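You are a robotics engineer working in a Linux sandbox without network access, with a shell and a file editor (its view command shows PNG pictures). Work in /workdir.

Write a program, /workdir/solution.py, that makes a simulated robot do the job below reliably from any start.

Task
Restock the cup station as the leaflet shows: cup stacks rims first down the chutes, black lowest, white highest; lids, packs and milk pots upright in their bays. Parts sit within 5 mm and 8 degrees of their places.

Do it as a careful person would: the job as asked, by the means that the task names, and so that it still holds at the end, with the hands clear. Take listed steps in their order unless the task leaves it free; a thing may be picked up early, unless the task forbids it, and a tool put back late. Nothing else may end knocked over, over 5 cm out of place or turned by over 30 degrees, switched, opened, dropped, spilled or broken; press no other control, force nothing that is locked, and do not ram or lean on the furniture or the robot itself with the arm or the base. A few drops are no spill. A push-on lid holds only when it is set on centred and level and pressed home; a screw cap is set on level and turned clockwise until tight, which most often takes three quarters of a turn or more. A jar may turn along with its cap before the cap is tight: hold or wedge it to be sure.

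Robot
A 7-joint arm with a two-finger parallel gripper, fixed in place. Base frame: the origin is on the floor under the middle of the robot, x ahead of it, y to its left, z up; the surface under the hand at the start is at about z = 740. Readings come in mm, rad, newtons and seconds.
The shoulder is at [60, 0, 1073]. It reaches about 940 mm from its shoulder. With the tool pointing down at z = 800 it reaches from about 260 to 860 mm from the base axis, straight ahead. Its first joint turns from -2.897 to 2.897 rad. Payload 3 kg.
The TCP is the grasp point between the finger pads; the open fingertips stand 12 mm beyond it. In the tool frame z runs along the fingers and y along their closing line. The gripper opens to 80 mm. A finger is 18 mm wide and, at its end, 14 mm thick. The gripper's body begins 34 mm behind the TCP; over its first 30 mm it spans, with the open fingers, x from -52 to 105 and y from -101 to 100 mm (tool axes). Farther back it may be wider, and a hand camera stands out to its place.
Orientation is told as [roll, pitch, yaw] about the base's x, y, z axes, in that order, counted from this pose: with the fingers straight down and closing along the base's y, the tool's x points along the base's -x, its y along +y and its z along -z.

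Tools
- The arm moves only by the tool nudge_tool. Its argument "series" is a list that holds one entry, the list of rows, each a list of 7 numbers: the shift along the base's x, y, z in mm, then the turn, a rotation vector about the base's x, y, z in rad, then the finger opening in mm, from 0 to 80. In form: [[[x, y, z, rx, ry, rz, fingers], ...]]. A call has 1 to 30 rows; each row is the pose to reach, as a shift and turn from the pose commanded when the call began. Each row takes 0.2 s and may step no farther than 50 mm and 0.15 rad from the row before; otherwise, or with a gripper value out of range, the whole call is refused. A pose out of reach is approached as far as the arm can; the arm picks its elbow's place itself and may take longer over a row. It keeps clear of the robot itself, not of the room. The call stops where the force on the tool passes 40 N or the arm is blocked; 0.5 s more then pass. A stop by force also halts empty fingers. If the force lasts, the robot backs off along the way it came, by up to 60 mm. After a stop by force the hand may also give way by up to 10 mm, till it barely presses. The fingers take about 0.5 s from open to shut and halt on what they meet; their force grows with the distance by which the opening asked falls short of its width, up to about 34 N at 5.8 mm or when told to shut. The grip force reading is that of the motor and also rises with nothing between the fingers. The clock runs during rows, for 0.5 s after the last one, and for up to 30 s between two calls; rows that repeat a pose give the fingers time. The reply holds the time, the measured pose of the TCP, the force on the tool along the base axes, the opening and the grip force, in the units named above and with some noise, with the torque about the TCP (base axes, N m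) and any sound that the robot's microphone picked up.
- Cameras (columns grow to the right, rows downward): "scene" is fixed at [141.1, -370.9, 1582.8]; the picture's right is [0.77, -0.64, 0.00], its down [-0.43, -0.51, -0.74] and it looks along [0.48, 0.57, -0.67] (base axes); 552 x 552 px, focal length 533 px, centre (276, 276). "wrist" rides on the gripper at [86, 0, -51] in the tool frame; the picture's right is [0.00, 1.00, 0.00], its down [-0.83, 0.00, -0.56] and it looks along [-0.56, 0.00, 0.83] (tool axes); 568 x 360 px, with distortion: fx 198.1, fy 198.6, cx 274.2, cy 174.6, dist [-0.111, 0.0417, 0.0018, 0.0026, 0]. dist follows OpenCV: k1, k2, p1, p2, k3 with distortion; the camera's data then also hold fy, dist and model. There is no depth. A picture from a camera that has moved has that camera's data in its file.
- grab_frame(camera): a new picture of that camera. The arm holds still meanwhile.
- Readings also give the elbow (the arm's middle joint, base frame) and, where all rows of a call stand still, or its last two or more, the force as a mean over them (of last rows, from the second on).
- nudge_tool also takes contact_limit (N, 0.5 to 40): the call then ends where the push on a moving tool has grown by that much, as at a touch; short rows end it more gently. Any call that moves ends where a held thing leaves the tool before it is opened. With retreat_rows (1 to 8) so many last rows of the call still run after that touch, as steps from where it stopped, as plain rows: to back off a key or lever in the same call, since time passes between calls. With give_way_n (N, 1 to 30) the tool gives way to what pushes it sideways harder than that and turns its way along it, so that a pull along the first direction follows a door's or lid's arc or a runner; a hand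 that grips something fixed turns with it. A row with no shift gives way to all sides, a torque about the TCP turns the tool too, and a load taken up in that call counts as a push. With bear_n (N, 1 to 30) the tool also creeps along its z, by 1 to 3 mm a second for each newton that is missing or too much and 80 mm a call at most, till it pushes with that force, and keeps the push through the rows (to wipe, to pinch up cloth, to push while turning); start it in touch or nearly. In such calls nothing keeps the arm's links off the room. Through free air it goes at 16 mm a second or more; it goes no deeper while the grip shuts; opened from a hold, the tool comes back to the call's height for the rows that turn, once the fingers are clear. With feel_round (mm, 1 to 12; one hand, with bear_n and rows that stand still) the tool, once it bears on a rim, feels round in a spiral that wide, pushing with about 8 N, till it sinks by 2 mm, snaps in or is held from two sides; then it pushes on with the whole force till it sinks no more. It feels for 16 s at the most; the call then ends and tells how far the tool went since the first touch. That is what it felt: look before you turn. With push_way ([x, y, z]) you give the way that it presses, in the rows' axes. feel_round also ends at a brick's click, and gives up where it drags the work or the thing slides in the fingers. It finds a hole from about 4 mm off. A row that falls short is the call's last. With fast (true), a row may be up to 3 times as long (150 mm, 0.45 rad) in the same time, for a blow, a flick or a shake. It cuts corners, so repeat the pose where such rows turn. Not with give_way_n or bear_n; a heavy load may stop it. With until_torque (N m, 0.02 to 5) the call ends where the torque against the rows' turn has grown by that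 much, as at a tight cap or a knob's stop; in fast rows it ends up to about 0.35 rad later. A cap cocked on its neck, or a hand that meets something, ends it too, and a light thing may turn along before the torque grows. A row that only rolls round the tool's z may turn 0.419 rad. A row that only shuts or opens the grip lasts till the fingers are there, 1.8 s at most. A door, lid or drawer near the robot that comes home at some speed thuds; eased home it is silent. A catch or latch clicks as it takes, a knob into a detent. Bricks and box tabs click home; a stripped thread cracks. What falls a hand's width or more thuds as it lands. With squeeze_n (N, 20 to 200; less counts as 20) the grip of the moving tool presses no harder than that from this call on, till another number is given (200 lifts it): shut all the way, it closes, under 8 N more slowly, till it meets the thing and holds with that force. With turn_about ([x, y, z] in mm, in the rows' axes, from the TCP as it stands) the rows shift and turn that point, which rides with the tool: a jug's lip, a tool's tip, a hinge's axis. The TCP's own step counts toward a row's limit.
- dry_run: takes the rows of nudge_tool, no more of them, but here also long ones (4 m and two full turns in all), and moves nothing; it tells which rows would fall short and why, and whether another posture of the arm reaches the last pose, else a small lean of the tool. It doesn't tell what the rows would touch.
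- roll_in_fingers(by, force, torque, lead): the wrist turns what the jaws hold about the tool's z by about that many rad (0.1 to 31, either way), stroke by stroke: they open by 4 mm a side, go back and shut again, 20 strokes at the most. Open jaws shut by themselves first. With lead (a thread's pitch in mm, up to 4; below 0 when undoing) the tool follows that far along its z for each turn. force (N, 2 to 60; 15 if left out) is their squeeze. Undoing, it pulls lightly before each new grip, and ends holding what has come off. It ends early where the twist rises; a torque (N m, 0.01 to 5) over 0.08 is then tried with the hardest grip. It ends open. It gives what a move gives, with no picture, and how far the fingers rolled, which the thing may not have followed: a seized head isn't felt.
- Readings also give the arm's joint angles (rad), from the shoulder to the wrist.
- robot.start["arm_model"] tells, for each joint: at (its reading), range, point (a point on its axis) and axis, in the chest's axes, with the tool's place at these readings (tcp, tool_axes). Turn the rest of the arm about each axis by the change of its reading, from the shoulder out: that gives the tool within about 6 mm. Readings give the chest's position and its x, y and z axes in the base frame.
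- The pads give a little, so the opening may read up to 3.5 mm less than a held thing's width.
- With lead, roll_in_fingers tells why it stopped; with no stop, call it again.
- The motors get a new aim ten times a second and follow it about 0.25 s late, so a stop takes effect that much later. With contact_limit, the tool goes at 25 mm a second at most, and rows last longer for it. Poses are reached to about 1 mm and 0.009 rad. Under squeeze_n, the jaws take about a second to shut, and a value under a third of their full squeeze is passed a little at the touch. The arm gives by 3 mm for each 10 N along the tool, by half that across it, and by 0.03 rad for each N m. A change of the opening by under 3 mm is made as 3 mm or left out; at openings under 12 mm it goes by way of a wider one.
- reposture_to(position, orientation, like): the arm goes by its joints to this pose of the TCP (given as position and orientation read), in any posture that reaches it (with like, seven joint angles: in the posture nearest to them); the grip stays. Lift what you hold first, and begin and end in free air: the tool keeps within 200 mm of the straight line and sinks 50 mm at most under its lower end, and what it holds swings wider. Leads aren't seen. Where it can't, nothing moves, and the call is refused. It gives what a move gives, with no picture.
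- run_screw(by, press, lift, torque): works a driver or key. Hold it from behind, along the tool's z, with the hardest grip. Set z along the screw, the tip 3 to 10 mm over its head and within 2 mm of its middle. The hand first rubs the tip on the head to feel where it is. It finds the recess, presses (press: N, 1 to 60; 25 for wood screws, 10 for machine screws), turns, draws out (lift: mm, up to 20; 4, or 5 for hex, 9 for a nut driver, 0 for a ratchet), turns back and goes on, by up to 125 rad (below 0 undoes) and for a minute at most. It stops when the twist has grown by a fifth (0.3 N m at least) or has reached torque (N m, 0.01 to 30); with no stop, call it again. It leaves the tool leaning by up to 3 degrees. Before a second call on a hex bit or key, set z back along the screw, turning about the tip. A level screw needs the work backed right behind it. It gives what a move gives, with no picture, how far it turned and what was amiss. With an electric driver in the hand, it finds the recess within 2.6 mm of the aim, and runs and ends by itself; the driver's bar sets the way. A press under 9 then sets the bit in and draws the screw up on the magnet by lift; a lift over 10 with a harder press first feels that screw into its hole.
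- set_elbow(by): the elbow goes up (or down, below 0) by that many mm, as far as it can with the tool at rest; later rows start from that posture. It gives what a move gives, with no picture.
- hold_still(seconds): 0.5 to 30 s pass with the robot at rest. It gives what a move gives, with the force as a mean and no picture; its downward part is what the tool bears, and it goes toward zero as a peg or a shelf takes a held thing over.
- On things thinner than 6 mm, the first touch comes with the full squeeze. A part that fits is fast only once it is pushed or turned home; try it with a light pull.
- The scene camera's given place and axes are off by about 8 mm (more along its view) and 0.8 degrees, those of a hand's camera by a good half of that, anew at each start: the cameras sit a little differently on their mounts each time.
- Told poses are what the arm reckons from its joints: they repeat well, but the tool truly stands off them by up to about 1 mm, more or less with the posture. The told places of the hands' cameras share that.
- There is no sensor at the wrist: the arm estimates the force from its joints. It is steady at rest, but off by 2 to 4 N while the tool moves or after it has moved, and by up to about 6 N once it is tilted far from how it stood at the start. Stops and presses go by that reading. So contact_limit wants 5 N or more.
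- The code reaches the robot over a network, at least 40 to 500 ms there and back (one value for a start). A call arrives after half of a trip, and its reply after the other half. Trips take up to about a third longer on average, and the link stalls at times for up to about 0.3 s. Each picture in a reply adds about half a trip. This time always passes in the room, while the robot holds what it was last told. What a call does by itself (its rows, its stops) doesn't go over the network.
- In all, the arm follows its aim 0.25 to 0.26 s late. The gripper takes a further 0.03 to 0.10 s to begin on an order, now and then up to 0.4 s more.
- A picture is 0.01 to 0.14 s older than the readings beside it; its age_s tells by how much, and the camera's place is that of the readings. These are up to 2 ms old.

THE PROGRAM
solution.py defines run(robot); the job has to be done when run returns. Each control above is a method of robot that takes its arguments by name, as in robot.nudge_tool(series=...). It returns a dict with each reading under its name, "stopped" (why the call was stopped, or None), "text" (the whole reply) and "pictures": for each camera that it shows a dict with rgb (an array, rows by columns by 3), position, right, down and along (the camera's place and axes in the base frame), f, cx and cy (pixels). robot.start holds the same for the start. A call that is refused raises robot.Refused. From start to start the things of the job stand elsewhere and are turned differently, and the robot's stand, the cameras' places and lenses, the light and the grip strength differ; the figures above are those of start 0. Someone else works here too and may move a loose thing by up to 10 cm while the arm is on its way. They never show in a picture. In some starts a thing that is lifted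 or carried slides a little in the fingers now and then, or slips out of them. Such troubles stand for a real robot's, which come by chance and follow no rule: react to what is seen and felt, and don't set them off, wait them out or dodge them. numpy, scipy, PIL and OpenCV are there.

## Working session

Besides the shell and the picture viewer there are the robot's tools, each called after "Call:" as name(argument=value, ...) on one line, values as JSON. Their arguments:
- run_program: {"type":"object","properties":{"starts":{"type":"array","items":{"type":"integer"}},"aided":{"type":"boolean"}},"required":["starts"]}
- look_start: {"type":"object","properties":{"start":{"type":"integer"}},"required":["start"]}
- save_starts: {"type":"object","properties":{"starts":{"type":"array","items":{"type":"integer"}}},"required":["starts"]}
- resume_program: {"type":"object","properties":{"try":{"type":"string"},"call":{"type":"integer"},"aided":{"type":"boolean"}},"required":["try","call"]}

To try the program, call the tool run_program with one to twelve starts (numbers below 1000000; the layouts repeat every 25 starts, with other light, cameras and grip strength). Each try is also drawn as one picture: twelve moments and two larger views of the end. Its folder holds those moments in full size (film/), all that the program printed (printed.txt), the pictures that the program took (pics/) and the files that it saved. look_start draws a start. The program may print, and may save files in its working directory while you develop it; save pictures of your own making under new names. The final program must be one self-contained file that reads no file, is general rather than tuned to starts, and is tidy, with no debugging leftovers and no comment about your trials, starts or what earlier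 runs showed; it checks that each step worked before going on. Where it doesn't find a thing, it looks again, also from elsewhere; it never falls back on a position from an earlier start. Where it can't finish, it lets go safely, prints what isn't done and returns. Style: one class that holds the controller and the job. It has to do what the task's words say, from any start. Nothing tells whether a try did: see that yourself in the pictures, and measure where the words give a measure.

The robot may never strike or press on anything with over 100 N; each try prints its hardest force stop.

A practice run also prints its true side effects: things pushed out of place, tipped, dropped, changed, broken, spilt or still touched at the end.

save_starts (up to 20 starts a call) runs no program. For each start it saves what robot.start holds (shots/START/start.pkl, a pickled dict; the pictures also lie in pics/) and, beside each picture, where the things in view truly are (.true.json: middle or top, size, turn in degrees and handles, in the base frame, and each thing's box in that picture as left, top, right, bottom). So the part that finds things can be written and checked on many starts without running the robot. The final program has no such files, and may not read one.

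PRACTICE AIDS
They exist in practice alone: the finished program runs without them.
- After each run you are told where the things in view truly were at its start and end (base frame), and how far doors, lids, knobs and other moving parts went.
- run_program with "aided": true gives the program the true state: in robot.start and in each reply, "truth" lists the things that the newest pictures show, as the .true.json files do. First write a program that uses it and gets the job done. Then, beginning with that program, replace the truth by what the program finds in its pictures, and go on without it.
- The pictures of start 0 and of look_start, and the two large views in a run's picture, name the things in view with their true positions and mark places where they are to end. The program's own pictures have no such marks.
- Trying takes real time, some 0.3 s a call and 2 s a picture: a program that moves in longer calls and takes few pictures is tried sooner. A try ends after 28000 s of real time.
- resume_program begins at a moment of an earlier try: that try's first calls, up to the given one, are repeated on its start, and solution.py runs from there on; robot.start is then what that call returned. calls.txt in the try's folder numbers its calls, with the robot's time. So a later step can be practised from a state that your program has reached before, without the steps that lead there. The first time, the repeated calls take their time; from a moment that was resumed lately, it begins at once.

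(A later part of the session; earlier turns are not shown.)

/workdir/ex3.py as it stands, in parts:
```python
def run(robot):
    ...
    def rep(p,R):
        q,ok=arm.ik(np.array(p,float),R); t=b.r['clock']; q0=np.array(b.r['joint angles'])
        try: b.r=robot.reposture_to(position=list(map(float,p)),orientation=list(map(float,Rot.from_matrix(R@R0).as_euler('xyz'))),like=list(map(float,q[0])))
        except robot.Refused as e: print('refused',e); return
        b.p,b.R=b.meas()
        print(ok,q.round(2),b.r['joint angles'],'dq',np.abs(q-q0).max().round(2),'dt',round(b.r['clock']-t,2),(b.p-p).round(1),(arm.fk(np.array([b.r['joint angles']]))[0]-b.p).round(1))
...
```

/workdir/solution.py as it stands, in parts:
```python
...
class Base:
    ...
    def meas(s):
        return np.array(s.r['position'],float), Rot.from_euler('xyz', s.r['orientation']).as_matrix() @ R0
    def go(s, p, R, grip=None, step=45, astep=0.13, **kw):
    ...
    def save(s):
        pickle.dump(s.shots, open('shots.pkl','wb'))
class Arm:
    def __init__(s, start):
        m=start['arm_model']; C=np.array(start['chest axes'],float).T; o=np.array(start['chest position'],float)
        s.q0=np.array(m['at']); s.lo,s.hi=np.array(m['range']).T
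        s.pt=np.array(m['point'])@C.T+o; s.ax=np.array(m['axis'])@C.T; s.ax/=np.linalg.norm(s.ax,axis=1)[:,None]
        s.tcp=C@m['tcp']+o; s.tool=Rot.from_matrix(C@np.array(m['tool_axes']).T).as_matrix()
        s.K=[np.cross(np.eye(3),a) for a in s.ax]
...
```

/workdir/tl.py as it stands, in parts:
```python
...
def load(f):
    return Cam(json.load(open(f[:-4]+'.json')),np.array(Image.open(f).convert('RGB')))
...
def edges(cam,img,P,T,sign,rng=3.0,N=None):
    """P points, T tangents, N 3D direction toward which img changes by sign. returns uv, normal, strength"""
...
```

View /workdir/v/a.png

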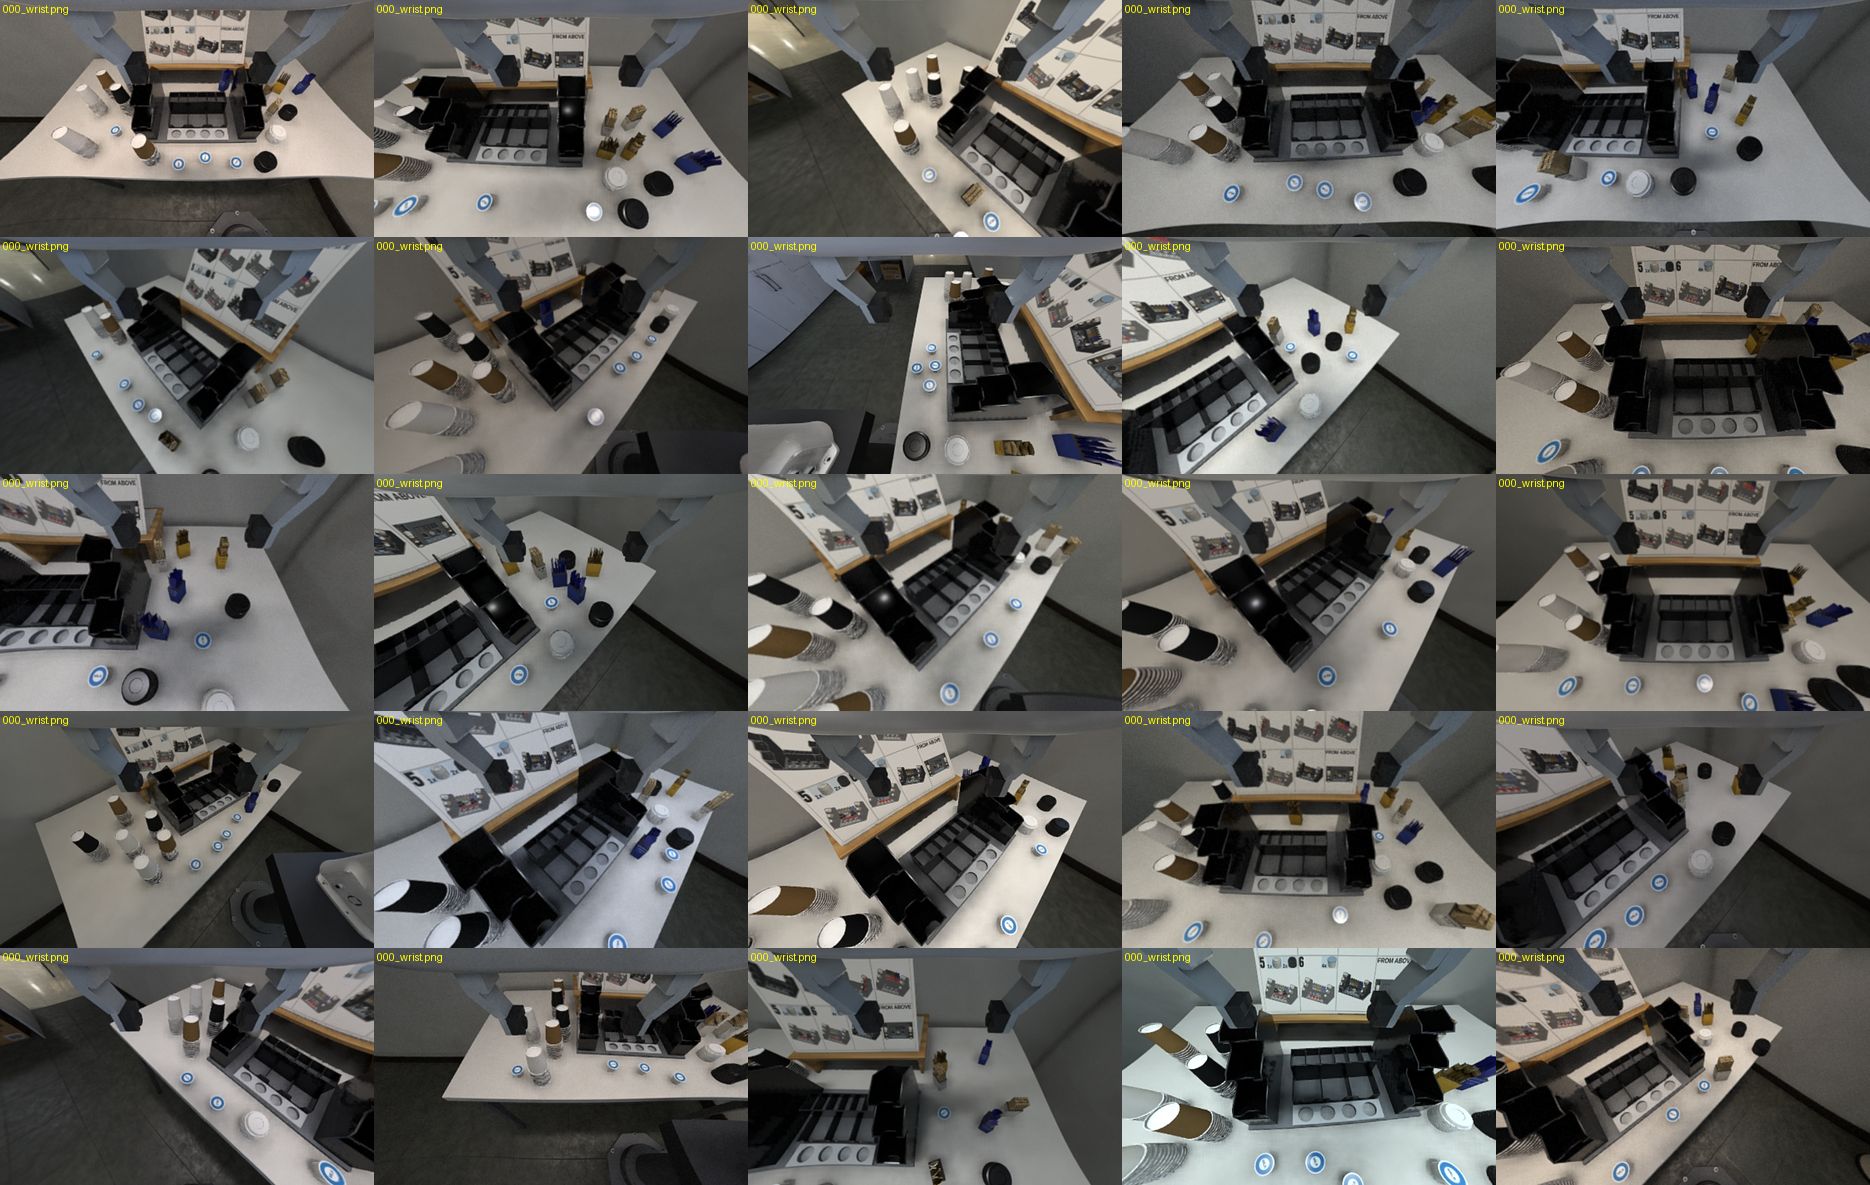

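```bash
mkdir -p /workdir/src; cd /workdir; cat > src/a_head.py <<'E'
"""Restocks the cup station as its leaflet shows.

The hand camera finds the station and the parts. Each part is then picked and
put in its place along paths that are checked against a model of the table,
and each step is verified by a picture or by the readings of the gripper.

Lengths are in mm and poses are 4 x 4 matrices. The station's frame lies on the
table under its middle, with x to the right, y to the back and z up; a part's
frame lies in the middle of its foot.
"""
from itertools import product
from types import SimpleNamespace as Record

import cv2
import numpy as np
from numpy.linalg import inv, norm
from scipy.ndimage import gaussian_filter1d, map_coordinates
from scipy.optimize import least_squares
from scipy.spatial import ConvexHull
from scipy.spatial.transform import Rotation

X, Y, Z = np.eye(3)
DEG = np.pi / 180


def pose(shift=(0, 0, 0), turn=(0, 0, 0)):
    """Poses from shifts and rotation vectors."""
    shift, turn = np.broadcast_arrays(np.asarray(shift, float), np.asarray(turn, float))
    result = np.zeros(shift.shape[:-1] + (4, 4))
    rotation = Rotation.from_rotvec(np.array(turn).reshape(-1, 3))
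    result[..., :3, :3] = rotation.as_matrix().reshape(shift.shape + (3,))
    result[..., :3, 3] = shift
    result[..., 3, 3] = 1
    return result


def spin(axis, degrees):
    """Poses that turn about an axis."""
    return pose(turn=np.multiply.outer(np.multiply(degrees, DEG), axis))


def carry(frames, points):
    """Points of a frame, or of several frames, in the parent's axes."""
    points = np.asarray(points, float)
    return points @ frames[..., :3, :3].swapaxes(-1, -2) + frames[..., None, :3, 3]


def difference(start, end):
    """The shift and the rotation vector that lead from one pose to another."""
    turn = Rotation.from_matrix(end[..., :3, :3] @ start[..., :3, :3].swapaxes(-1, -2))
    return end[..., :3, 3] - start[..., :3, 3], turn.as_rotvec()


def unit(vectors):
    return vectors / (norm(vectors, axis=-1, keepdims=True) + 1e-12)


def lattice(xs, ys, zs):
    return np.array(list(product(xs, ys, zs)), float)


def ring(radius, z, count=16):
    angles = np.arange(count) * 2 * np.pi / count
    return np.c_[radius * np.cos(angles), radius * np.sin(angles), np.full(count, z)]


def solid(*corners):
    """The convex solid round some points."""
    corners = np.vstack(corners)
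    planes = np.unique(ConvexHull(corners).equations.round(6), axis=0)
    return Record(corners=corners, planes=planes)


def block(xs, ys, zs):
    return solid(lattice(xs, ys, zs))


def moved(frame, solids):
    back = inv(frame)
    return [Record(corners=carry(frame, s.corners), planes=s.planes @ back) for s in solids]


def skin(solids, step):
    """Points that cover the surface of some solids."""
    points = []
    for s in solids:
        for a, b, c in s.corners[ConvexHull(s.corners).simplices]:
            n = int(max(norm(b - a), norm(c - a), norm(c - b)) / step * 2) + 1
            u, v = np.mgrid[:n + 1, :n + 1].reshape(2, -1, 1) / n
            points.append((a + u * (b - a) + v * (c - a))[(u + v)[:, 0] < 1.001])
    points = np.vstack([s.corners for s in solids] + points)
    return points[np.unique((points / step).round(), axis=0, return_index=True)[1]]


def clearance(points, solids, limit):
    """For each set of points, how far it stays from the solids, up to a limit."""
    least = np.full(len(points), float(limit))
    low, high = points.min(1), points.max(1)
    for s in solids:
        floor, top = s.corners.min(0) - limit, s.corners.max(0) + limit
        sets = np.flatnonzero(((high > floor) & (low < top)).all(1) & (least > -5))
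        near = points[sets]
        rows, columns = np.nonzero(((near > floor) & (near < top)).all(2))
        gaps = (near[rows, columns] @ s.planes[:, :3].T + s.planes[:, 3]).max(1, initial=-1e9)
        np.minimum.at(least, sets[rows], gaps)
    return least


def hidden(eye, points, solids):
    """Which of the points a solid hides from the eye."""
    result = np.zeros(len(points), bool)
    for s in solids:
        start = s.planes @ np.r_[eye, 1]
        rate = (points - eye) @ s.planes[:, :3].T + 1e-9
        cross = -start / rate
        enter = np.where(rate < 0, cross, 0).max(1)
        leave = np.where(rate > 0, cross, 1).min(1)
        result |= enter < np.minimum(leave, 0.985)
    return result


def sample(image, pixels):
    """The values of a picture between its pixels."""
    if image.ndim == 3:
        return np.stack([sample(image[..., k], pixels) for k in range(image.shape[2])], -1)
    return map_coordinates(image, [pixels[..., 1], pixels[..., 0]], order=1, mode="nearest")

E
cat > src/b_model.py <<'E'

TABLE = 740.0
DOWN = spin(Y, 180)

# The hand, in the tool's frame.
CAMERA = np.array([86.0, 0, -51])
FINGER = [block((-9, 9), (0, 14), (-7, 12)),
          solid(lattice((-9, 9), (0, 14), [-7]), lattice((-10.5, 10.5), (8, 26), (-24, -35)))]
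PALM = [solid(lattice((-18, 18), (-94, 94), [-35]), lattice((-21, 21), (-101, 101), [-46]),
              lattice((-27, 27), (-103, 101), [-75]), lattice((-32, 32), (-104, 94), [-120])),
        block((-52, -26), (-16, 16), (-82, -46)),
        solid(lattice((78, 98), (-15, 15), [-44]), lattice((68, 106), (-15, 15), [-60]),
              lattice((50, 102), (-15, 15), [-80]), lattice((28, 50), (-6, 6), [-100])),
        block((-44, 44), (-50, 88), (-165, -110))]
FINGER_POINTS = skin(FINGER, 5)
PALM_POINTS = np.vstack([skin(PALM[:3], 9), skin(PALM[3:], 18)])

# The station.
TOWER_SIDE = ((-104, 0), (-104, 82), (0, 186), (54, 194), (110, 146), (110, 0))
TOWERS = [solid([(side * x, y, z) for x in (142, 207) for y, z in TOWER_SIDE]) for side in (-1, 1)]
PLATE_TOP = 20.3
PLATE = block((-105, 105), (-108.6, -62.8), (0, PLATE_TOP))
PACK_BAYS = block((-105.5, 105.5), (10.5, 63), (0, 76.5))
LID_BAYS = ([block((x - 1.2, x + 1.2), (-60, 11), (0, 36.5)) for x in (-104, -34.6, 34.6, 104)]
            + [block((-105, 105), (-60, -57.5), (0, 36.5))])
STATION = TOWERS + [PACK_BAYS, PLATE, block((-210, 210), (-111, 111), (0, 8))] + LID_BAYS
WELLS = lattice((-75, -25, 25, 75), [-85.9], [PLATE_TOP])

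E
cat > src/c_cam.py <<'E'

class Restocker:
    """The controller and the job."""

    def __init__(self, robot):
        self.robot = robot
        self.reading = robot.start
        self.opening = 80.0
        self.aim = self.tool()
        self.mount = np.eye(4)
        self.station = None
        self.shelf = []
        self.parts = []
        self.held = None
        self.learn_arm(robot.start)

    # ----- pictures -----

    def view(self, picture, on_hand=True):
        """A picture with its camera and a mask of what the hand leaves free."""
        told = pose(picture["position"])
        axes = np.array([picture[name] for name in ("right", "down", "along")], float).T
        told[:3, :3] = Rotation.from_matrix(axes).as_matrix()
        rgb = np.asarray(picture["rgb"], np.float32)
        view = Record(rgb=rgb, grey=rgb.mean(2), told=told, on_hand=on_hand, tool=self.tool(),
                      focus=np.array([picture["f"], picture.get("fy", picture["f"])]),
                      centre=np.array([picture["cx"], picture["cy"]]),
                      lens=picture.get("dist", [0] * 5), free=np.ones(rgb.shape[:2], np.uint8))
        if on_hand:
            palm = block((-18, 21), (-101, 101), (-46, -35))
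            for s in moved(view.tool, self.fingers(self.reading["grip_width"]) + [palm]):
                outline = cv2.convexHull(self.project(view, skin([s], 25)).astype(np.int32))
                cv2.fillConvexPoly(view.free, outline, 0)
        view.free = cv2.erode(view.free, np.ones((9, 9) if on_hand else (3, 3)), borderValue=0)
        return view

    def look(self):
        return self.view(self.robot.grab_frame(camera="wrist")["pictures"]["wrist"])

    def eye(self, view):
        """The camera's pose, with the measured error of its mount taken out."""
        return view.told @ self.mount if view.on_hand else view.told

    def project(self, view, points):
        eye = self.eye(view)
        local = (points - eye[:3, 3]) @ eye[:3, :3]
        x, y = np.moveaxis(np.clip(local[..., :2] / np.maximum(local[..., 2:], 1e-3), -4, 4), -1, 0)
        k1, k2, p1, p2, k3 = view.lens
        r = x * x + y * y
        gain = 1 + r * (k1 + r * (k2 + r * k3))
        bent = np.stack([x * gain + 2 * p1 * x * y + p2 * (r + 2 * x * x),
                         y * gain + 2 * p2 * x * y + p1 * (r + 2 * y * y)], -1)
        return bent * view.focus + view.centre

    def flatten(self, view, image, points):
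        """The picture as it falls on a grid of points, and where it is valid."""
        pixels = self.project(view, points).astype(np.float32)
        return (cv2.remap(image, pixels, None, cv2.INTER_LINEAR, borderMode=cv2.BORDER_REPLICATE),
                cv2.remap(view.free, pixels, None, cv2.INTER_NEAREST) > 0)

    @staticmethod
    def floor_grid(frame, xs, ys, z):
        """A level grid of points in a frame, with y along the rows."""
        return carry(frame, np.stack(np.broadcast_arrays(xs[None], ys[:, None], z), -1))

    @staticmethod
    def fingers(opening):
        return [s for side in (0, 180)
                for s in moved(spin(Z, side) @ pose(Y * opening / 2), FINGER)]

E
cat > src/d_arm.py <<'E'
    # ----- the arm -----

    def tool(self):
        """The measured pose of the tool."""
        turn = Rotation.from_euler("xyz", self.reading["orientation"]).as_rotvec()
        return pose(self.reading["position"], turn) @ DOWN

    def joints(self):
        return np.array(self.reading["joint angles"], float)

    def learn_arm(self, start):
        model = start["arm_model"]
        chest = pose(start["chest position"])
        chest[:3, :3] = np.array(start["chest axes"]).T
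        tool = pose(model["tcp"], Rotation.from_matrix(np.array(model["tool_axes"]).T).as_rotvec())
        low, high = np.array(model["range"], float).T
        self.arm = Record(rest=np.array(model["at"]), low=low, high=high, tool=chest @ tool,
                          points=carry(chest, model["point"]),
                          axes=unit(np.array(model["axis"]) @ chest[:3, :3].T))
        self.shoulder = self.arm.points[1]

    def forward(self, joints):
        """The tool's poses and each joint's place and axis, for rows of joint angles."""
        arm = self.arm
        frame = np.tile(np.eye(4), (len(joints), 1, 1))
        points, axes = [], []
        for point, axis, angles in zip(arm.points, arm.axes, (joints - arm.rest).T):
            points.append(frame[:, :3, :3] @ point + frame[:, :3, 3])
            axes.append(frame[:, :3, :3] @ axis)
            cross = np.cross(np.eye(3), axis)
            angles = angles[:, None, None]
            turn = np.eye(3) + np.sin(angles) * cross + (1 - np.cos(angles)) * (cross @ cross)
            frame[:, :3, :3] = frame[:, :3, :3] @ turn
            frame[:, :3, 3] = points[-1] - frame[:, :3, :3] @ point
        return frame @ arm.tool, np.stack(points, 1), np.stack(axes, 1)

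    def inverse(self, tools, joints=None):
        """Joint angles for tool poses, elbow up or near given angles, and which are reached."""
        low, high = self.arm.low + 0.08, self.arm.high - 0.08
        rounds = 14
        if joints is None:
            rounds = 36
            wrist = tools[:, :3, 3] - 200 * tools[:, :3, 2] - self.shoulder
            joints = np.tile([0, 0.3, 0, 1.9, 0, 0.9, 0], (len(tools), 1))
            joints[:, 0] = np.arctan2(wrist[:, 1], wrist[:, 0])
            rest = inv(self.forward(joints)[0]) @ tools
            roll = np.arctan2(rest[:, 1, 0] - rest[:, 0, 1], rest[:, 0, 0] + rest[:, 1, 1])
            least = (low[6] + high[6]) / 2 - np.pi
            joints[:, 6] = (roll - least) % (2 * np.pi) + least
        joints = np.clip(np.broadcast_to(joints, (len(tools), 7)), low, high)
        for left in range(rounds, 0, -1):
            reached, points, axes = self.forward(joints)
            shift, turn = difference(reached, tools)
            error = np.c_[shift / 300, turn]
            levers = np.cross(axes, reached[:, None, :3, 3] - points) / 300
            jacobian = np.concatenate([levers, axes], 2).swapaxes(1, 2)
            ease = np.clip(np.minimum(joints - low, high - joints) / 0.25, 0.02, 1)
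            weighted = jacobian * (ease * [1, 1, 0.3, 1, 1, 1, 1])[:, None]
            wish = np.zeros_like(joints)
            if left > 14:
                wish += (np.maximum(low + 0.3 - joints, 0) - np.maximum(joints - high + 0.3, 0)) / 2
                wish[:, 2] -= 0.2 * joints[:, 2]
            wanted = error[..., None] - jacobian @ wish[..., None]
            pull = np.linalg.solve(weighted @ jacobian.swapaxes(1, 2) + 1e-3 * np.eye(6), wanted)
            step = wish + (weighted.swapaxes(1, 2) @ pull)[..., 0]
            step /= np.maximum(1, 2 * np.abs(step).max(1, keepdims=True))
            joints = np.clip(joints + step, low, high)
        return joints, norm(error, axis=1) < 0.003

E
cat > src/f_station.py <<'E'
    # ----- finding the station -----

    def guess_station(self, views):
        """The likeliest poses of the dark station on the light table, best first."""
        step = 8
        xs, ys = np.arange(-200, 1200, step), np.arange(-1100, 1100, step)
        both = (-185, -175, -165, 165, 175, 185)
        layers = ((0, 0.7, lattice(range(-220, 221, 10), (-135, -125), [0])),
                  (0, 0.3, lattice((-235, 235), range(-120, 0, 10), [0])),
                  (PLATE_TOP, 0.7, lattice(range(-95, 96, 10), (-95, -85, -75), [0])),
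                  (PLATE_TOP, -0.4, lattice(range(-95, 96, 10), (-45, -25, -5), [0])),
                  (PLATE_TOP, -0.4, lattice((-135, -125, 125, 135), range(-95, 0, 10), [0])),
                  (70, -0.3, lattice(range(-95, 96, 10), (20, 35, 50), [0])),
                  (70, -0.4, lattice(both, range(-90, 100, 15), [0])),
                  (150, -0.2, lattice(both, range(0, 100, 15), [0])))
        maps = {z: 0 for z, _, _ in layers}
        for view, z in product(views, maps):
            light = np.minimum(view.grey / np.percentile(view.grey, 90), 0.7) - 0.4
            light, valid = self.flatten(view, light, self.floor_grid(pose(Z * TABLE), xs, ys, z))
            maps[z] = maps[z] + cv2.GaussianBlur(light * valid, (0, 0), 0.7) / len(views)
        found = []
        for yaw in range(0, 360, 4):
            score = 0
            for z, weight, points in layers:
                kernel = np.zeros((71, 71), np.float32)
                cells = (carry(spin(Z, yaw), points) / step).round().astype(int) + 35
                np.add.at(kernel, (cells[:, 1], cells[:, 0]), weight / len(points))
                score += cv2.filter2D(maps[z], -1, kernel, borderType=cv2.BORDER_CONSTANT)
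            facing = (xs * np.sin(yaw * DEG) - ys[:, None] * np.cos(yaw * DEG)) < -200
            _, best, _, (column, row) = cv2.minMaxLoc(score * facing)
            found.append((best, pose((xs[column], ys[row], TABLE)) @ spin(Z, yaw)))
        return sorted(found, key=lambda entry: -entry[0])

E
cat > build.sh <<'E'
#!/bin/bash
# usage: build.sh [dev files...]
cd /workdir; cat src/[a-y]_*.py > core.py
if [ $# -gt 0 ]; then cat core.py "$@" > solution.py; fi
E
chmod +x build.sh; ./build.sh
cat > off.py <<'E'
import pickle, json, glob, time, sys
from core import *
from PIL import Image
class Fake:
    def __init__(s,start): s.start=start
def job(i,cls=Restocker): return cls(Fake(pickle.load(open(f'shots/{i}/start.pkl','rb'))))
def truth(i): return json.load(open(f'shots/{i}/pics/000_scene.true.json'))['things']
def stpose(things):
    st=[x for x in things if 'station' in x['name']][0]
    return pose((*st['centre'][:2],740))@spin(Z,st['yaw'])
def err(A,B):
    D=inv(A)@B; return np.r_[D[:3,3],Rotation.from_matrix(D[:3,:3]).as_rotvec()/DEG]
def grid(ims,cols,out='v/a.png',scale=1):
    ims=[np.clip(i,0,255).astype(np.uint8) for i in ims]
    if scale!=1: ims=[cv2.resize(i,None,fx=scale,fy=scale,interpolation=cv2.INTER_AREA if scale<1 else cv2.INTER_CUBIC) for i in ims]
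    h=max(i.shape[0] for i in ims);w=max(i.shape[1] for i in ims);rows=(len(ims)+cols-1)//cols
    W=np.zeros((rows*h,cols*w,3),np.uint8)
    for k,i in enumerate(ims): W[h*(k//cols):h*(k//cols)+i.shape[0],w*(k%cols):w*(k%cols)+i.shape[1]]=i if i.ndim==3 else i[...,None]
    Image.fromarray(W).save(out)
np.set_printoptions(precision=2,suppress=True,linewidth=200)
E
cat > o1.py <<'E'
from off import *
print(len(FINGER_POINTS),len(PALM_POINTS)); ims=[]
for i in range(32):
    j=job(i); p=j.robot.start['pictures']; vs=[j.view(p['wrist']),j.view(p['scene'],False)]
    t=time.time(); out=[]
    for v in (vs,vs[:1],vs[1:]):
        f=j.guess_station(v); out.append((round(f[0][0],2),err(stpose(truth(i)),f[0][1])[[0,1,5]].round().astype(int).tolist()))
    print(i,out,round(time.time()-t,1))
    if i<6: ims.append((vs[0].rgb*(0.6+0.4*vs[0].free[...,None])+(1-vs[0].free[...,None])*[60,0,0])[::-1,::-1])
grid(ims,3)
E
python3 o1.py
```

```text
178 1175
0 [(0.68, [-12, -2, 2]), (0.6, [-12, -10, 2]), (0.81, [-12, 6, 2])] 5.9
1 [(0.76, [25, -3, -1]), (0.75, [1, -11, -1]), (0.82, [25, 5, -5])] 5.6
2 [(0.66, [-8, -1, 0]), (0.58, [-19, -1, 0]), (0.79, [9, -6, 4])] 6.2
3 [(0.67, [-17, -9, 0]), (0.62, [255, -11, 44]), (0.79, [-25, -9, 0])] 5.9
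4 [(0.74, [-8, 4, 2]), (0.8, [-8, -4, 2]), (0.78, [24, 12, -2])] 5.9
5 [(0.74, [8, -12, -2]), (0.81, [-10, 4, 2]), (0.77, [25, -17, -2])] 5.3
6 [(0.79, [10, 0, 1]), (0.84, [10, 0, 1]), (0.81, [-18, 6, 5])] 5.8
7 [(0.78, [-10, 2, 0]), (0.81, [-2, 2, 4]), (0.78, [-10, 10, 0])] 5.5
8 [(0.68, [23, 0, -3]), (0.59, [238, 113, 45]), (0.83, [23, 0, -3])] 5.6
9 [(0.77, [-22, -10, 2]), (0.7, [-22, -2, 2]), (0.86, [-22, -10, 2])] 5.5
10 [(0.71, [20, 0, -3]), (0.64, [4, 0, -3]), (0.84, [28, 8, -3])] 5.6
11 [(0.66, [25, -5, 0]), (0.58, [224, 99, 48]), (0.82, [25, -5, 0])] 5.9
12 [(0.79, [10, 0, 1]), (0.76, [10, 0, -3]), (0.84, [4, -6, 5])] 5.7
13 [(0.8, [-9, -17, -1]), (0.79, [3, -6, -1]), (0.87, [-15, -22, 3])] 5.5
14 [(0.78, [14, -2, 2]), (0.7, [-10, -10, -2]), (0.88, [14, -2, 2])] 5.1
15 [(0.76, [-25, -9, 5]), (0.81, [7, 7, 1]), (0.84, [-30, -15, 5])] 4.9
16 [(0.7, [-7, -11, 4]), (0.63, [-18, 0, 4]), (0.78, [-7, -11, 4])] 5.1
17 [(0.74, [-25, 5, 0]), (0.7, [-8, -1, 0]), (0.85, [-30, 11, 4])] 4.9
18 [(0.76, [-13, -9, -1]), (0.72, [19, -17, 3]), (0.86, [-21, -1, 3])] 4.9
19 [(0.73, [25, -8, -2]), (0.63, [249, 53, 50]), (0.85, [19, -14, -2])] 5.3
20 [(0.72, [-20, -5, 1]), (0.6, [-36, -11, 5]), (0.85, [-20, -5, 5])] 5.6
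21 [(0.78, [16, -10, 1]), (0.75, [8, -19, -3]), (0.87, [23, -2, 1])] 5.4
22 [(0.73, [20, 4, -2]), (0.74, [-12, -4, -2]), (0.82, [28, 4, -2])] 5.3
23 [(0.67, [14, -15, 2]), (0.67, [-18, -21, 2]), (0.72, [15, -7, 2])] 5.5
24 [(0.68, [9, 10, 0]), (0.6, [270, 120, 44]), (0.79, [9, 10, 0])] 5.4
25 [(0.73, [-13, -10, -2]), (0.67, [-21, -2, -2]), (0.81, [-5, -10, -2])] 5.5
26 [(0.75, [-7, 5, -1]), (0.78, [25, -11, -1]), (0.83, [-23, 13, 3])] 5.4
27 [(0.78, [-8, 10, 0]), (0.78, [-8, -1, 4]), (0.8, [-14, 16, 0])] 5.1
28 [(0.79, [15, 5, 0]), (0.86, [-9, 6, 0]), (0.79, [23, 5, 0])] 5.7
29 [(0.7, [0, 12, 2]), (0.69, [-16, 4, 2]), (0.78, [8, 28, -2])] 5.3
30 [(0.73, [13, -6, -2]), (0.77, [-10, 4, 2]), (0.75, [14, -18, -2])] 5.1
31 [(0.68, [21, 0, 1]), (0.52, [21, 11, -3]), (0.87, [21, 0, -3])] 5.2
```

View /workdir/v/a.png

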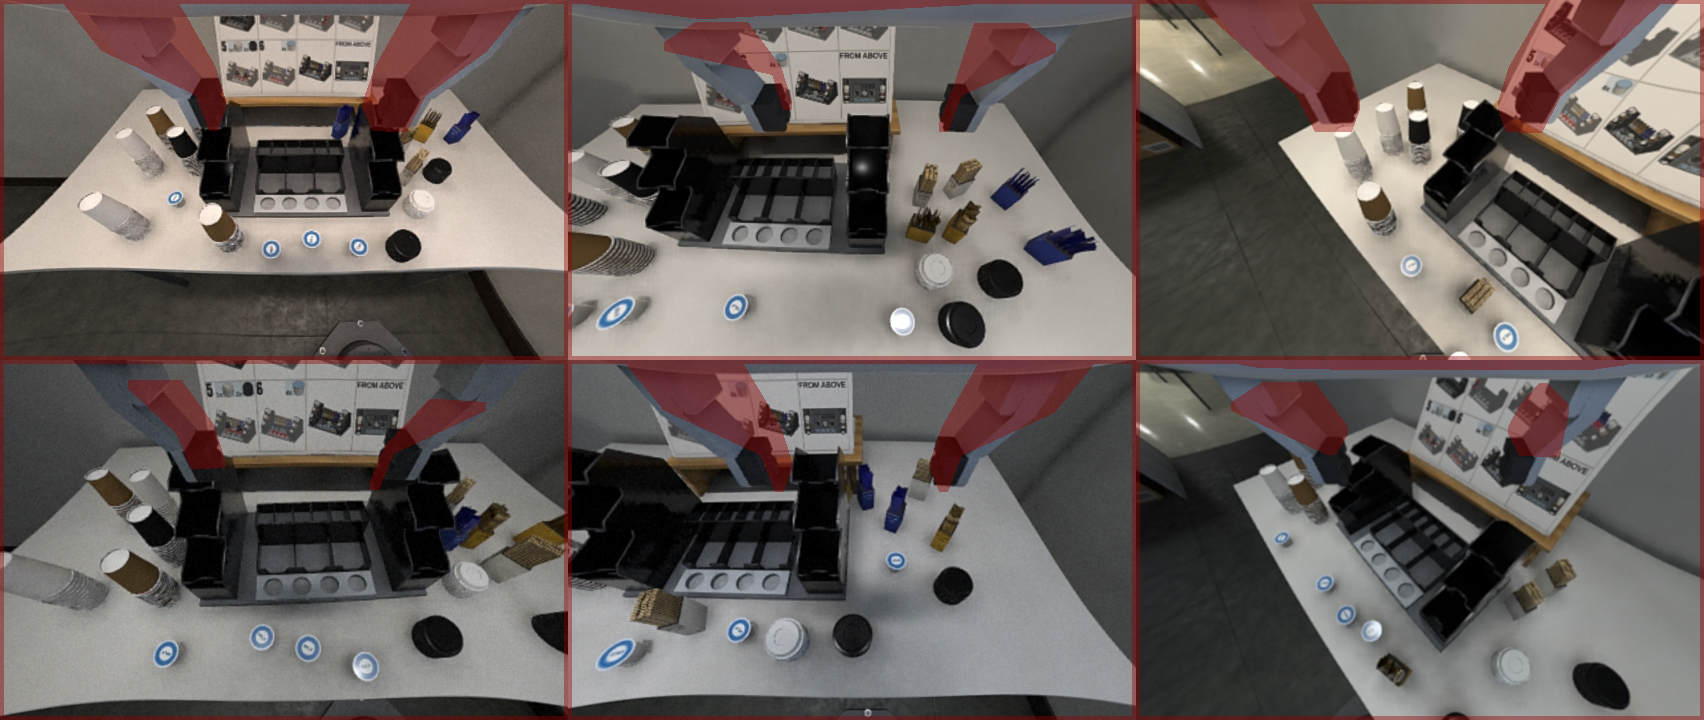

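```bash
cd /workdir; cat >> src/b_model.py <<'E'
CHUTE_LIPS = ((-102, 81), (-54, 129), (-6, 177))

CUP = Record(name="cup stack", height=135.5, width=44,
             solids=[solid(ring(28.6, 0), ring(28.6, 70), ring(19.5, 135.5))])
LID = Record(name="lid stack", height=45.5, width=61,
             solids=[solid(ring(31, 0), ring(31, 39), ring(25.5, 45.5))])
POT = Record(name="pot", height=26, width=38,
             solids=[solid(ring(14, 0), ring(19.4, 22), ring(19.4, 26))])
PACK = Record(name="pack", height=99, width=37,
              solids=[block((-14.5, 14.5), (-22, 22), (0, 58)), block((-12, 12), (-19, 19), (58, 99))])

E
./build.sh; cat > o2.py <<'E'
from off import *
def chute(side,k):
    y,z=CHUTE_LIPS[k]; return pose((side*174.3,y,z))@spin(X,45)@pose((0,29.1,-99.7))
cups=[s for side in(-1,1) for k in range(3) for s in moved(chute(side,k),CUP.solids)]
packs=[s for k in range(6) for s in moved(pose(((k-2.5)*34.7,36.7,46)),PACK.solids)]
lid=lambda k:moved(pose((k*69,-23.5,8)),LID.solids)
def hand(w): return np.vstack([PALM_POINTS,carry(pose(Y*w/2),FINGER_POINTS),carry(spin(Z,180)@pose(Y*w/2),FINGER_POINTS)])
H=hand(66); base=STATION+cups+packs+[block((-900,900),(-900,900),(-50,0))]
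psi=np.arange(0,360,5)
def best(k,env,drop,be,h,off):
    out=[]
    for al in (-45,-35,-25,-15,0,15,25,30,35,40,45,50):
        G=pose(Z*h)@pose(X*off*np.sign(al))@spin(Y,al)@DOWN
        for az in ((0,) if be==0 else (0,30,60,90,120)):
            T=pose((k*69,-23.5,8+drop+8+30.5*np.sin(be*DEG)))@pose(turn=be*DEG*np.array([np.cos(az*DEG),-np.sin(az*DEG),0]))@pose(-8*Z)
            c=clearance(carry(T@spin(Z,psi)@G,H),env,15); out.append((round(c.max(),1),al,int(psi[c.argmax()]),az))
    return sorted(out)[::-1][0],sorted([o for o in out if o[1]<0])[::-1][0]
for name,k,env in (('side first',1,base),('side last',1,base+lid(0)),('mid first',0,base),('mid last',0,base+lid(1)+lid(-1))):
  for drop in (6,12,18,22):
    print(name,drop,[best(k,env,drop,be,41,5) for be in ((0,8) if k else (0,))])
E
time python3 o2.py
```

```text
side first 6 [((np.float64(1.7), 50, 240, 0), (np.float64(-1.3), -45, 60, 0)), ((np.float64(5.8), 50, 240, 30), (np.float64(4.3), -35, 60, 60))]
side first 12 [((np.float64(1.7), 50, 240, 0), (np.float64(-0.2), -45, 60, 0)), ((np.float64(5.8), 50, 240, 30), (np.float64(4.4), -35, 60, 60))]
side first 18 [((np.float64(2.0), 45, 240, 0), (np.float64(2.0), -45, 60, 0)), ((np.float64(7.3), 45, 245, 60), (np.float64(6.0), -35, 60, 30))]
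side first 22 [((np.float64(2.4), 35, 240, 0), (np.float64(2.4), -35, 60, 0)), ((np.float64(7.6), -35, 65, 60), (np.float64(7.6), -35, 65, 60))]
side last 6 [((np.float64(-1.1), 50, 235, 0), (np.float64(-1.5), -45, 60, 0)), ((np.float64(3.7), 50, 235, 0), (np.float64(1.6), -35, 55, 0))]
side last 12 [((np.float64(1.7), 50, 240, 0), (np.float64(-0.2), -45, 60, 0)), ((np.float64(3.7), 50, 235, 0), (np.float64(2.9), -35, 55, 0))]
side last 18 [((np.float64(2.0), 45, 240, 0), (np.float64(2.0), -45, 60, 0)), ((np.float64(6.3), 50, 240, 0), (np.float64(4.6), -35, 60, 30))]
side last 22 [((np.float64(2.4), 35, 240, 0), (np.float64(2.4), -35, 60, 0)), ((np.float64(6.7), 50, 240, 0), (np.float64(6.0), -35, 60, 30))]
mid first 6 [((np.float64(4.6), -15, 75, 0), (np.float64(4.6), -15, 75, 0))]
mid first 12 [((np.float64(9.9), 50, 255, 0), (np.float64(9.8), -25, 75, 0))]
mid first 18 [((np.float64(15.0), 50, 260, 0), (np.float64(15.0), -25, 80, 0))]
mid first 22 [((np.float64(15.0), 50, 260, 0), (np.float64(15.0), -25, 80, 0))]
mid last 6 [((np.float64(-1.2), 50, 300, 0), (np.float64(-1.5), -45, 60, 0))]
mid last 12 [((np.float64(2.0), 45, 300, 0), (np.float64(2.0), -45, 60, 0))]
mid last 18 [((np.float64(4.4), 50, 295, 0), (np.float64(3.4), -45, 115, 0))]
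mid last 22 [((np.float64(5.2), 45, 245, 0), (np.float64(5.2), -45, 65, 0))]
real	0m13.821s
user	0m12.731s
sys	0m1.178s
```

```bash
cd /workdir; python3 - <<'E'
import re
s=open('src/b_model.py').read()
a=s.index('TOWER_SIDE ='); b=s.index('PLATE_TOP =')
s=s[:a]+'''TIERS = (((-104, 0), (-104, 82), (-94, 92), (-42, 100), (110, 100), (110, 0)),
         ((-55, 129), (-45, 139), (5, 147), (110, 146), (110, 55), (19, 55)),
         ((-7, 177), (3, 186), (54, 194), (110, 146), (70, 100)))
TOWERS = [solid([(side * x, y, z) for x in (142, 207) for y, z in tier])
          for side in (-1, 1) for tier in TIERS]
'''+s[b:]
open('src/b_model.py','w').write(s)
s=open('src/a_head.py').read()
s=s.replace('''    """The convex solid round some points."""
    corners = np.vstack(corners)
    planes = np.unique(ConvexHull(corners).equations.round(6), axis=0)
    return Record(corners=corners, planes=planes)
''','''    """The convex solid round some points; bevel planes make distances true at its edges."""
    corners = np.vstack(corners)
    bevels = unit(np.delete(lattice(*[(-1, 0, 1)] * 3), 13, axis=0))
    normals = np.unique(np.vstack([ConvexHull(corners).equations[:, :3], bevels]).round(6), axis=0)
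    return Record(corners=corners, planes=np.c_[normals, -(corners @ normals.T).max(0)])
''')
open('src/a_head.py','w').write(s)
s=open('o2.py').read()
s=s[:s.index('for name,k,env')].replace('return sorted(out)[::-1][0],sorted([o for o in out if o[1]<0])[::-1][0]','return sorted([o for o in out if o[1]>0])[::-1][0],sorted([o for o in out if o[1]<0])[::-1][0]').replace('round(c.max(),1)','round(float(c.max()),1)')
s+='''for name,k,env in (('side first',1,base),('side last',1,base+lid(0)),('mid first',0,base),('mid last',0,base+lid(1)+lid(-1))):
  for drop in (6,12,18,22):
    print(name,drop,[best(k,env,drop,be,41,6) for be in ((0,5,10) if k else (0,))])
'''
open('o2.py','w').write(s)
E
./build.sh; time python3 o2.py
```

```text
side first 6 [((2.2, 50, 240, 0), (-0.1, -35, 60, 0)), ((5.2, 50, 240, 30), (4.0, -35, 60, 60)), ((7.7, 50, 240, 30), (4.3, -25, 65, 60))]
side first 12 [((3.0, 40, 240, 0), (2.5, -45, 60, 0)), ((6.4, 50, 245, 60), (5.2, -35, 65, 120)), ((9.0, 35, 245, 60), (9.0, -35, 65, 60))]
side first 18 [((3.1, 50, 245, 0), (2.8, -45, 60, 0)), ((7.9, 35, 245, 60), (6.7, -35, 65, 90)), ((9.8, 40, 250, 90), (10.2, -35, 70, 90))]
side first 22 [((4.1, 50, 245, 0), (3.4, -35, 60, 0)), ((8.0, 30, 245, 60), (7.9, -35, 65, 60)), ((11.4, 30, 250, 60), (11.3, -25, 70, 60))]
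side last 6 [((-0.9, 50, 235, 0), (-2.2, -45, 60, 0)), ((2.3, 50, 235, 0), (0.0, -35, 55, 0)), ((3.8, 50, 235, 0), (2.6, -35, 50, 0))]
side last 12 [((1.9, 50, 240, 0), (1.7, -45, 60, 0)), ((3.1, 45, 240, 0), (2.3, -35, 55, 0)), ((5.8, 50, 235, 0), (4.6, -35, 55, 0))]
side last 18 [((3.1, 50, 245, 0), (2.8, -45, 60, 0)), ((5.7, 40, 240, 0), (3.8, -45, 60, 0)), ((7.1, 50, 240, 0), (5.7, -35, 55, 0))]
side last 22 [((4.1, 50, 245, 0), (3.4, -35, 60, 0)), ((6.5, 50, 245, 30), (5.6, -45, 60, 0)), ((9.0, 50, 240, 0), (6.4, -35, 60, 30))]
mid first 6 [((3.9, 50, 285, 0), (4.6, -15, 75, 0))]
mid first 12 [((9.9, 50, 255, 0), (9.8, -25, 70, 0))]
mid first 18 [((15.0, 50, 260, 0), (15.0, -25, 80, 0))]
mid first 22 [((15.0, 50, 260, 0), (15.0, -25, 80, 0))]
mid last 6 [((-0.9, 50, 235, 0), (-2.2, -45, 60, 0))]
mid last 12 [((1.9, 50, 240, 0), (1.7, -45, 60, 0))]
mid last 18 [((3.7, 50, 295, 0), (2.8, -45, 120, 0))]
mid last 22 [((6.0, 50, 245, 0), (5.3, -45, 115, 0))]
real	0m23.728s
user	0m34.030s
sys	0m2.023s
```

```bash
cd /workdir; cat >> src/d_arm.py <<'E'
    def send(self, rows, **options):
        rows = [[float(value) for value in row] + [float(self.opening)] for row in rows]
        self.reading = self.robot.nudge_tool(series=[rows], **options)

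    def glide(self, goal, touch=None):
        """Moves the tool straight to a pose, till a touch if asked; tells whether it arrived."""
        shift, turn = difference(self.tool(), goal)
        stride = 5 if touch else 22 if self.held else 30
        count = int(np.clip(max(norm(shift) / stride, norm(turn) / 0.08), 0, 28)) + 2
        shares = np.arange(1, count + 1) / count
        if not touch:
            shares = (shares + (1 - np.cos(np.pi * shares)) / 2) / 2
        self.send(np.outer(shares, np.r_[shift, turn]), **({"contact_limit": touch} if touch else {}))
        return not self.reading["stopped"] and norm(difference(self.tool(), goal)[0]) < 3

    def settle(self, goal):
        """Takes out what is left between the measured pose and the goal."""
        for _ in range(4):
            shift, turn = difference(self.tool(), goal)
            if norm(shift) < 0.35 and norm(turn) < 0.003:
                break
            self.glide(goal)

    def grip(self, opening):
        """Opens the fingers, or shuts them gently; returns the gap between them."""
        self.opening = opening
        self.send(np.zeros((2, 6)), squeeze_n=20)
        return self.reading["grip_width"]

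    def swing(self, joints):
        """Moves by the joints, in legs short enough to keep to the checked way."""
        start = self.joints()
        legs = int(np.max(np.abs(joints - start) / [1.0, 0.8, 0.8, 1.2, 1.2, 1.2, 3.0])) + 1
        for via in np.linspace(start, joints, legs + 1)[1:]:
            tool = self.forward(via[None])[0][0]
            angles = Rotation.from_matrix((tool @ DOWN)[:3, :3]).as_euler("xyz")
            self.reading = self.robot.reposture_to(
                position=tool[:3, 3].tolist(), orientation=angles.tolist(), like=via.tolist())
            if self.reading["stopped"]:
                raise Setback("the arm was stopped: " + str(self.reading["stopped"]))

E
cat > src/e_path.py <<'E'
    # ----- free paths -----

    def obstacles(self, without=None):
        """All solids in the robot's frame; till the parts are found, a slab stands for them."""
        level = TABLE if self.parts else TABLE + CUP.height
        column = ring(115, 0) + self.shoulder * (1, 1, 0)
        solids = [block((-2000, 2000), (-2000, 2000), (0, level)),
                  solid(column, column + Z * (self.shoulder[2] + 110))]
        solids += moved(self.station, STATION) + self.shelf
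        for part in self.parts:
            if part is not without and part is not self.held:
                solids += moved(part.pose, part.kind.solids)
        return solids

    @staticmethod
    def hand_points(opening):
        finger = FINGER_POINTS + Y * opening / 2
        return np.vstack([PALM_POINTS, finger, finger * (1, -1, 1)])

    def moving_points(self):
        """The hand and its load as they are now, in the tool's frame."""
        points = self.hand_points(self.reading["grip_width"])
        if self.held:
            points = np.vstack([points, carry(self.held.hold, skin(self.held.kind.solids, 10))])
        return points

    def arm_room(self, joints, solids):
        """How far the forearm and the wrist stay from the solids."""
        _, points, _ = self.forward(joints)
        links = np.concatenate([np.linspace(points[:, 3], points[:, 5], 7, axis=1), points[:, 6:]], 1)
        return clearance(links, solids[:1] + solids[2:], 100) - 65

    def aloft(self, tool, points):
        """Poses over a pose that are clear of all on the table, ever nearer to the robot."""
        rise = max(0, TABLE + SAFE_HEIGHT - carry(tool, points)[:, 2].min())
        inward = unit((self.shoulder - tool[:3, 3]) * (1, 1, 0))
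        return pose(Z * rise + np.outer((0, 50, 100, 160, 220, -60), inward)) @ tool

    def travel(self, goal):
        """Takes the arm to some joint angles by the shortest way that is clear."""
        start, points, solids = self.joints(), self.moving_points(), self.obstacles()

        def room(joints):
            tools = self.forward(joints)[0]
            return np.minimum(clearance(carry(tools, points), solids, 30), self.arm_room(joints, solids))

        def raised(joints):
            tools = pose(Z * 70) @ self.aloft(self.forward(joints[None])[0][0], points)[[0, 2, 4]]
            angles, reached = self.inverse(tools, joints)
            return list(angles[reached])

        def routes():
            yield []
            ups, downs = raised(start), raised(goal)
            yield from ([via] for via in ups + downs)
            yield from (list(pair) for pair in product(ups, downs))
            for first, last in product(ups[:1] or [start], downs[:1] or [goal]):
                folded = [[q[0], -0.3, 0, 1.9, 0, 1.5, q[6]] for q in (start, goal)]
                yield [first, *np.array(folded), last]

        needed = min(20, room(np.array([start, goal])).min() - 2)
        for route in routes():
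            stops = [start, *route, goal]
            way = np.vstack([np.linspace(a, b, int(np.abs(b - a).max() / 0.05) + 2)
                             for a, b in zip(stops, stops[1:])])
            if room(way).min() >= needed:
                for joints in stops[1:]:
                    self.swing(joints)
                return
        raise Setback("no free way for the arm")

    def vantage(self, point, distance, side, tilt=20):
        """Joint angles that aim the camera at a point, or None.

        The camera stands to the given side of the hand, in degrees from the station's
        front. Where that is out of reach or too near to something, the view leans.
        """
        sight = spin(Y, -20)[:3, 2]
        outward = unit((point - self.shoulder) * (1, 1, 0))
        leans, sides = np.array(list(product((0, 12, -12, 24, 36, 48), (0, 25, -25)))).T
        upright = pose(turn=difference(np.eye(4), self.station)[1]) @ spin(Z, 90 + side + sides)
        tools = (pose(point) @ spin(np.cross(outward, Z), leans) @ upright @ spin(Y, tilt) @ DOWN
                 @ pose(-distance * sight - CAMERA))
        joints, reached = self.inverse(tools)
        solids = self.obstacles()
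        room = clearance(carry(tools, self.moving_points()), solids, 40)
        good = np.flatnonzero(reached & (room > 25) & (self.arm_room(joints, solids) > 25)
                              & (self.strain(joints) < 1))
        return joints[good[0]] if len(good) else None

    def strain(self, joints):
        """How near the joints are to their limits: 0 when far, over 1 when too near."""
        spare = np.minimum(joints - self.arm.low, self.arm.high - joints).min(-1)
        return np.clip((0.4 - spare) / 0.28, 0, None)

    def look_at(self, point, distance, side, tilt=20):
        """A list with a picture of a point of the station's frame; empty if none can be had."""
        joints = self.vantage(carry(self.station, [point])[0], distance, side, tilt)
        if joints is None:
            return []
        self.travel(joints)
        return [self.look()]

E
python3 - <<'E'
s=open('/workdir/src/c_cam.py').read()
s=s.replace('''
class Restocker:''','''
class Setback(Exception):
    """A step did not work out."""


class Restocker:''').replace("        self.aim = self.tool()\n","")
open('/workdir/src/c_cam.py','w').write(s)
s=open('/workdir/src/b_model.py').read()
s=s.replace("TABLE = 740.0\n","TABLE = 740.0\nSAFE_HEIGHT = 240\n")
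open('/workdir/src/b_model.py','w').write(s)
E
cat > dev1.py <<'E'

import pickle, time
class Dev(Restocker):
    log=[]
    def look(self):
        r=self.robot.grab_frame(camera="wrist"); v=self.view(r['pictures']['wrist'])
        self.log.append(dict(tag=self.tag,picture=r['pictures']['wrist'],reading={k:x for k,x in self.reading.items() if k not in('pictures','truth')},truth=r.get('truth')))
        return v
def run(robot):
    j=Dev(robot); p=robot.start['pictures']; t=time.time()
    j.station=j.guess_station([j.view(p['wrist']),j.view(p['scene'],False)])[0][1]
    j.shelf=moved(j.station,[solid([(x,y,z) for x in(-330,330) for y,z in((120,0),(120,130),(300,390),(500,390),(500,0))])])
    n=[]
    try:
        j.tag='cal'
        for d,side,tilt in ((310,0,0),(330,0,-20),(290,-70,20),(340,-125,5),(230,0,20),(290,70,20),(340,125,5)):
            n.append(len(j.look_at((0,-86,20),d,side,tilt)))
        j.tag='survey'
        for x,y in ((-400,150),(-400,-60),(-300,-230),(0,-230),(0,100),(300,-230),(400,-60),(400,150)):
            pt=carry(j.station,[(x,y,50)])[0]; b=(pt-j.shoulder)@j.station[:3,:3]
            n.append(len(j.look_at((x,y,50),350,np.degrees(np.arctan2(b[1],b[0]))-90,10)))
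    except Exception as e: print('ERR',repr(e))
    print(n,round(time.time()-t),j.reading['clock'])
    pickle.dump(dict(start=robot.start,log=j.log),open('log.pkl','wb'))
E
./build.sh dev1.py; cat > o3.py <<'E'
from off import *
import solution as S
class Sim(Fake):
    def reposture_to(s,position,orientation,like):
        s.n+=1; return dict(s.start,position=position,orientation=orientation,stopped=None,**{'joint angles':like})
    def grab_frame(s,camera): return s.start
for i in range(0,25,3):
    r=Sim(pickle.load(open(f'shots/{i}/start.pkl','rb'))); r.n=0; S.run(r); print(r.n)
print(S.Dev(r).arm.points)
E
python3 o3.py; rm -f log.pkl
```

```text
[1, 1, 1, 1, 1, 1, 1, 1, 1, 1, 1, 1, 1, 1, 1] 2 0.0
19
[1, 1, 1, 1, 1, 1, 1, 1, 1, 1, 1, 1, 1, 1, 1] 2 0.0
20
[1, 1, 1, 1, 1, 1, 1, 1, 1, 1, 1, 1, 1, 1, 1] 3 0.0
17
[1, 1, 1, 1, 1, 1, 1, 1, 1, 1, 1, 1, 1, 1, 1] 3 0.0
21
[1, 1, 1, 1, 1, 1, 1, 1, 1, 1, 1, 1, 1, 1, 1] 3 0.0
17
[1, 1, 1, 1, 1, 1, 1, 1, 1, 1, 1, 1, 1, 1, 1] 3 0.0
19
[1, 1, 1, 1, 1, 1, 1, 1, 1, 1, 1, 1, 1, 1, 1] 2 0.0
20
[1, 1, 1, 1, 1, 1, 1, 1, 1, 1, 1, 1, 1, 1, 1] 2 0.0
21
[1, 1, 1, 1, 1, 1, 1, 1, 1, 1, 1, 1, 1, 1, 1] 2 0.0
16
[[  60.     0.1 1073.3]
 [  60.     0.1 1073.3]
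 [-108.   -76.1 1329.9]
 [ -45.5  -52.1 1378. ]
 [ 306.4   94.3 1283.1]
 [ 306.4   94.3 1283.1]
 [ 387.5  128.8 1176.2]]
```

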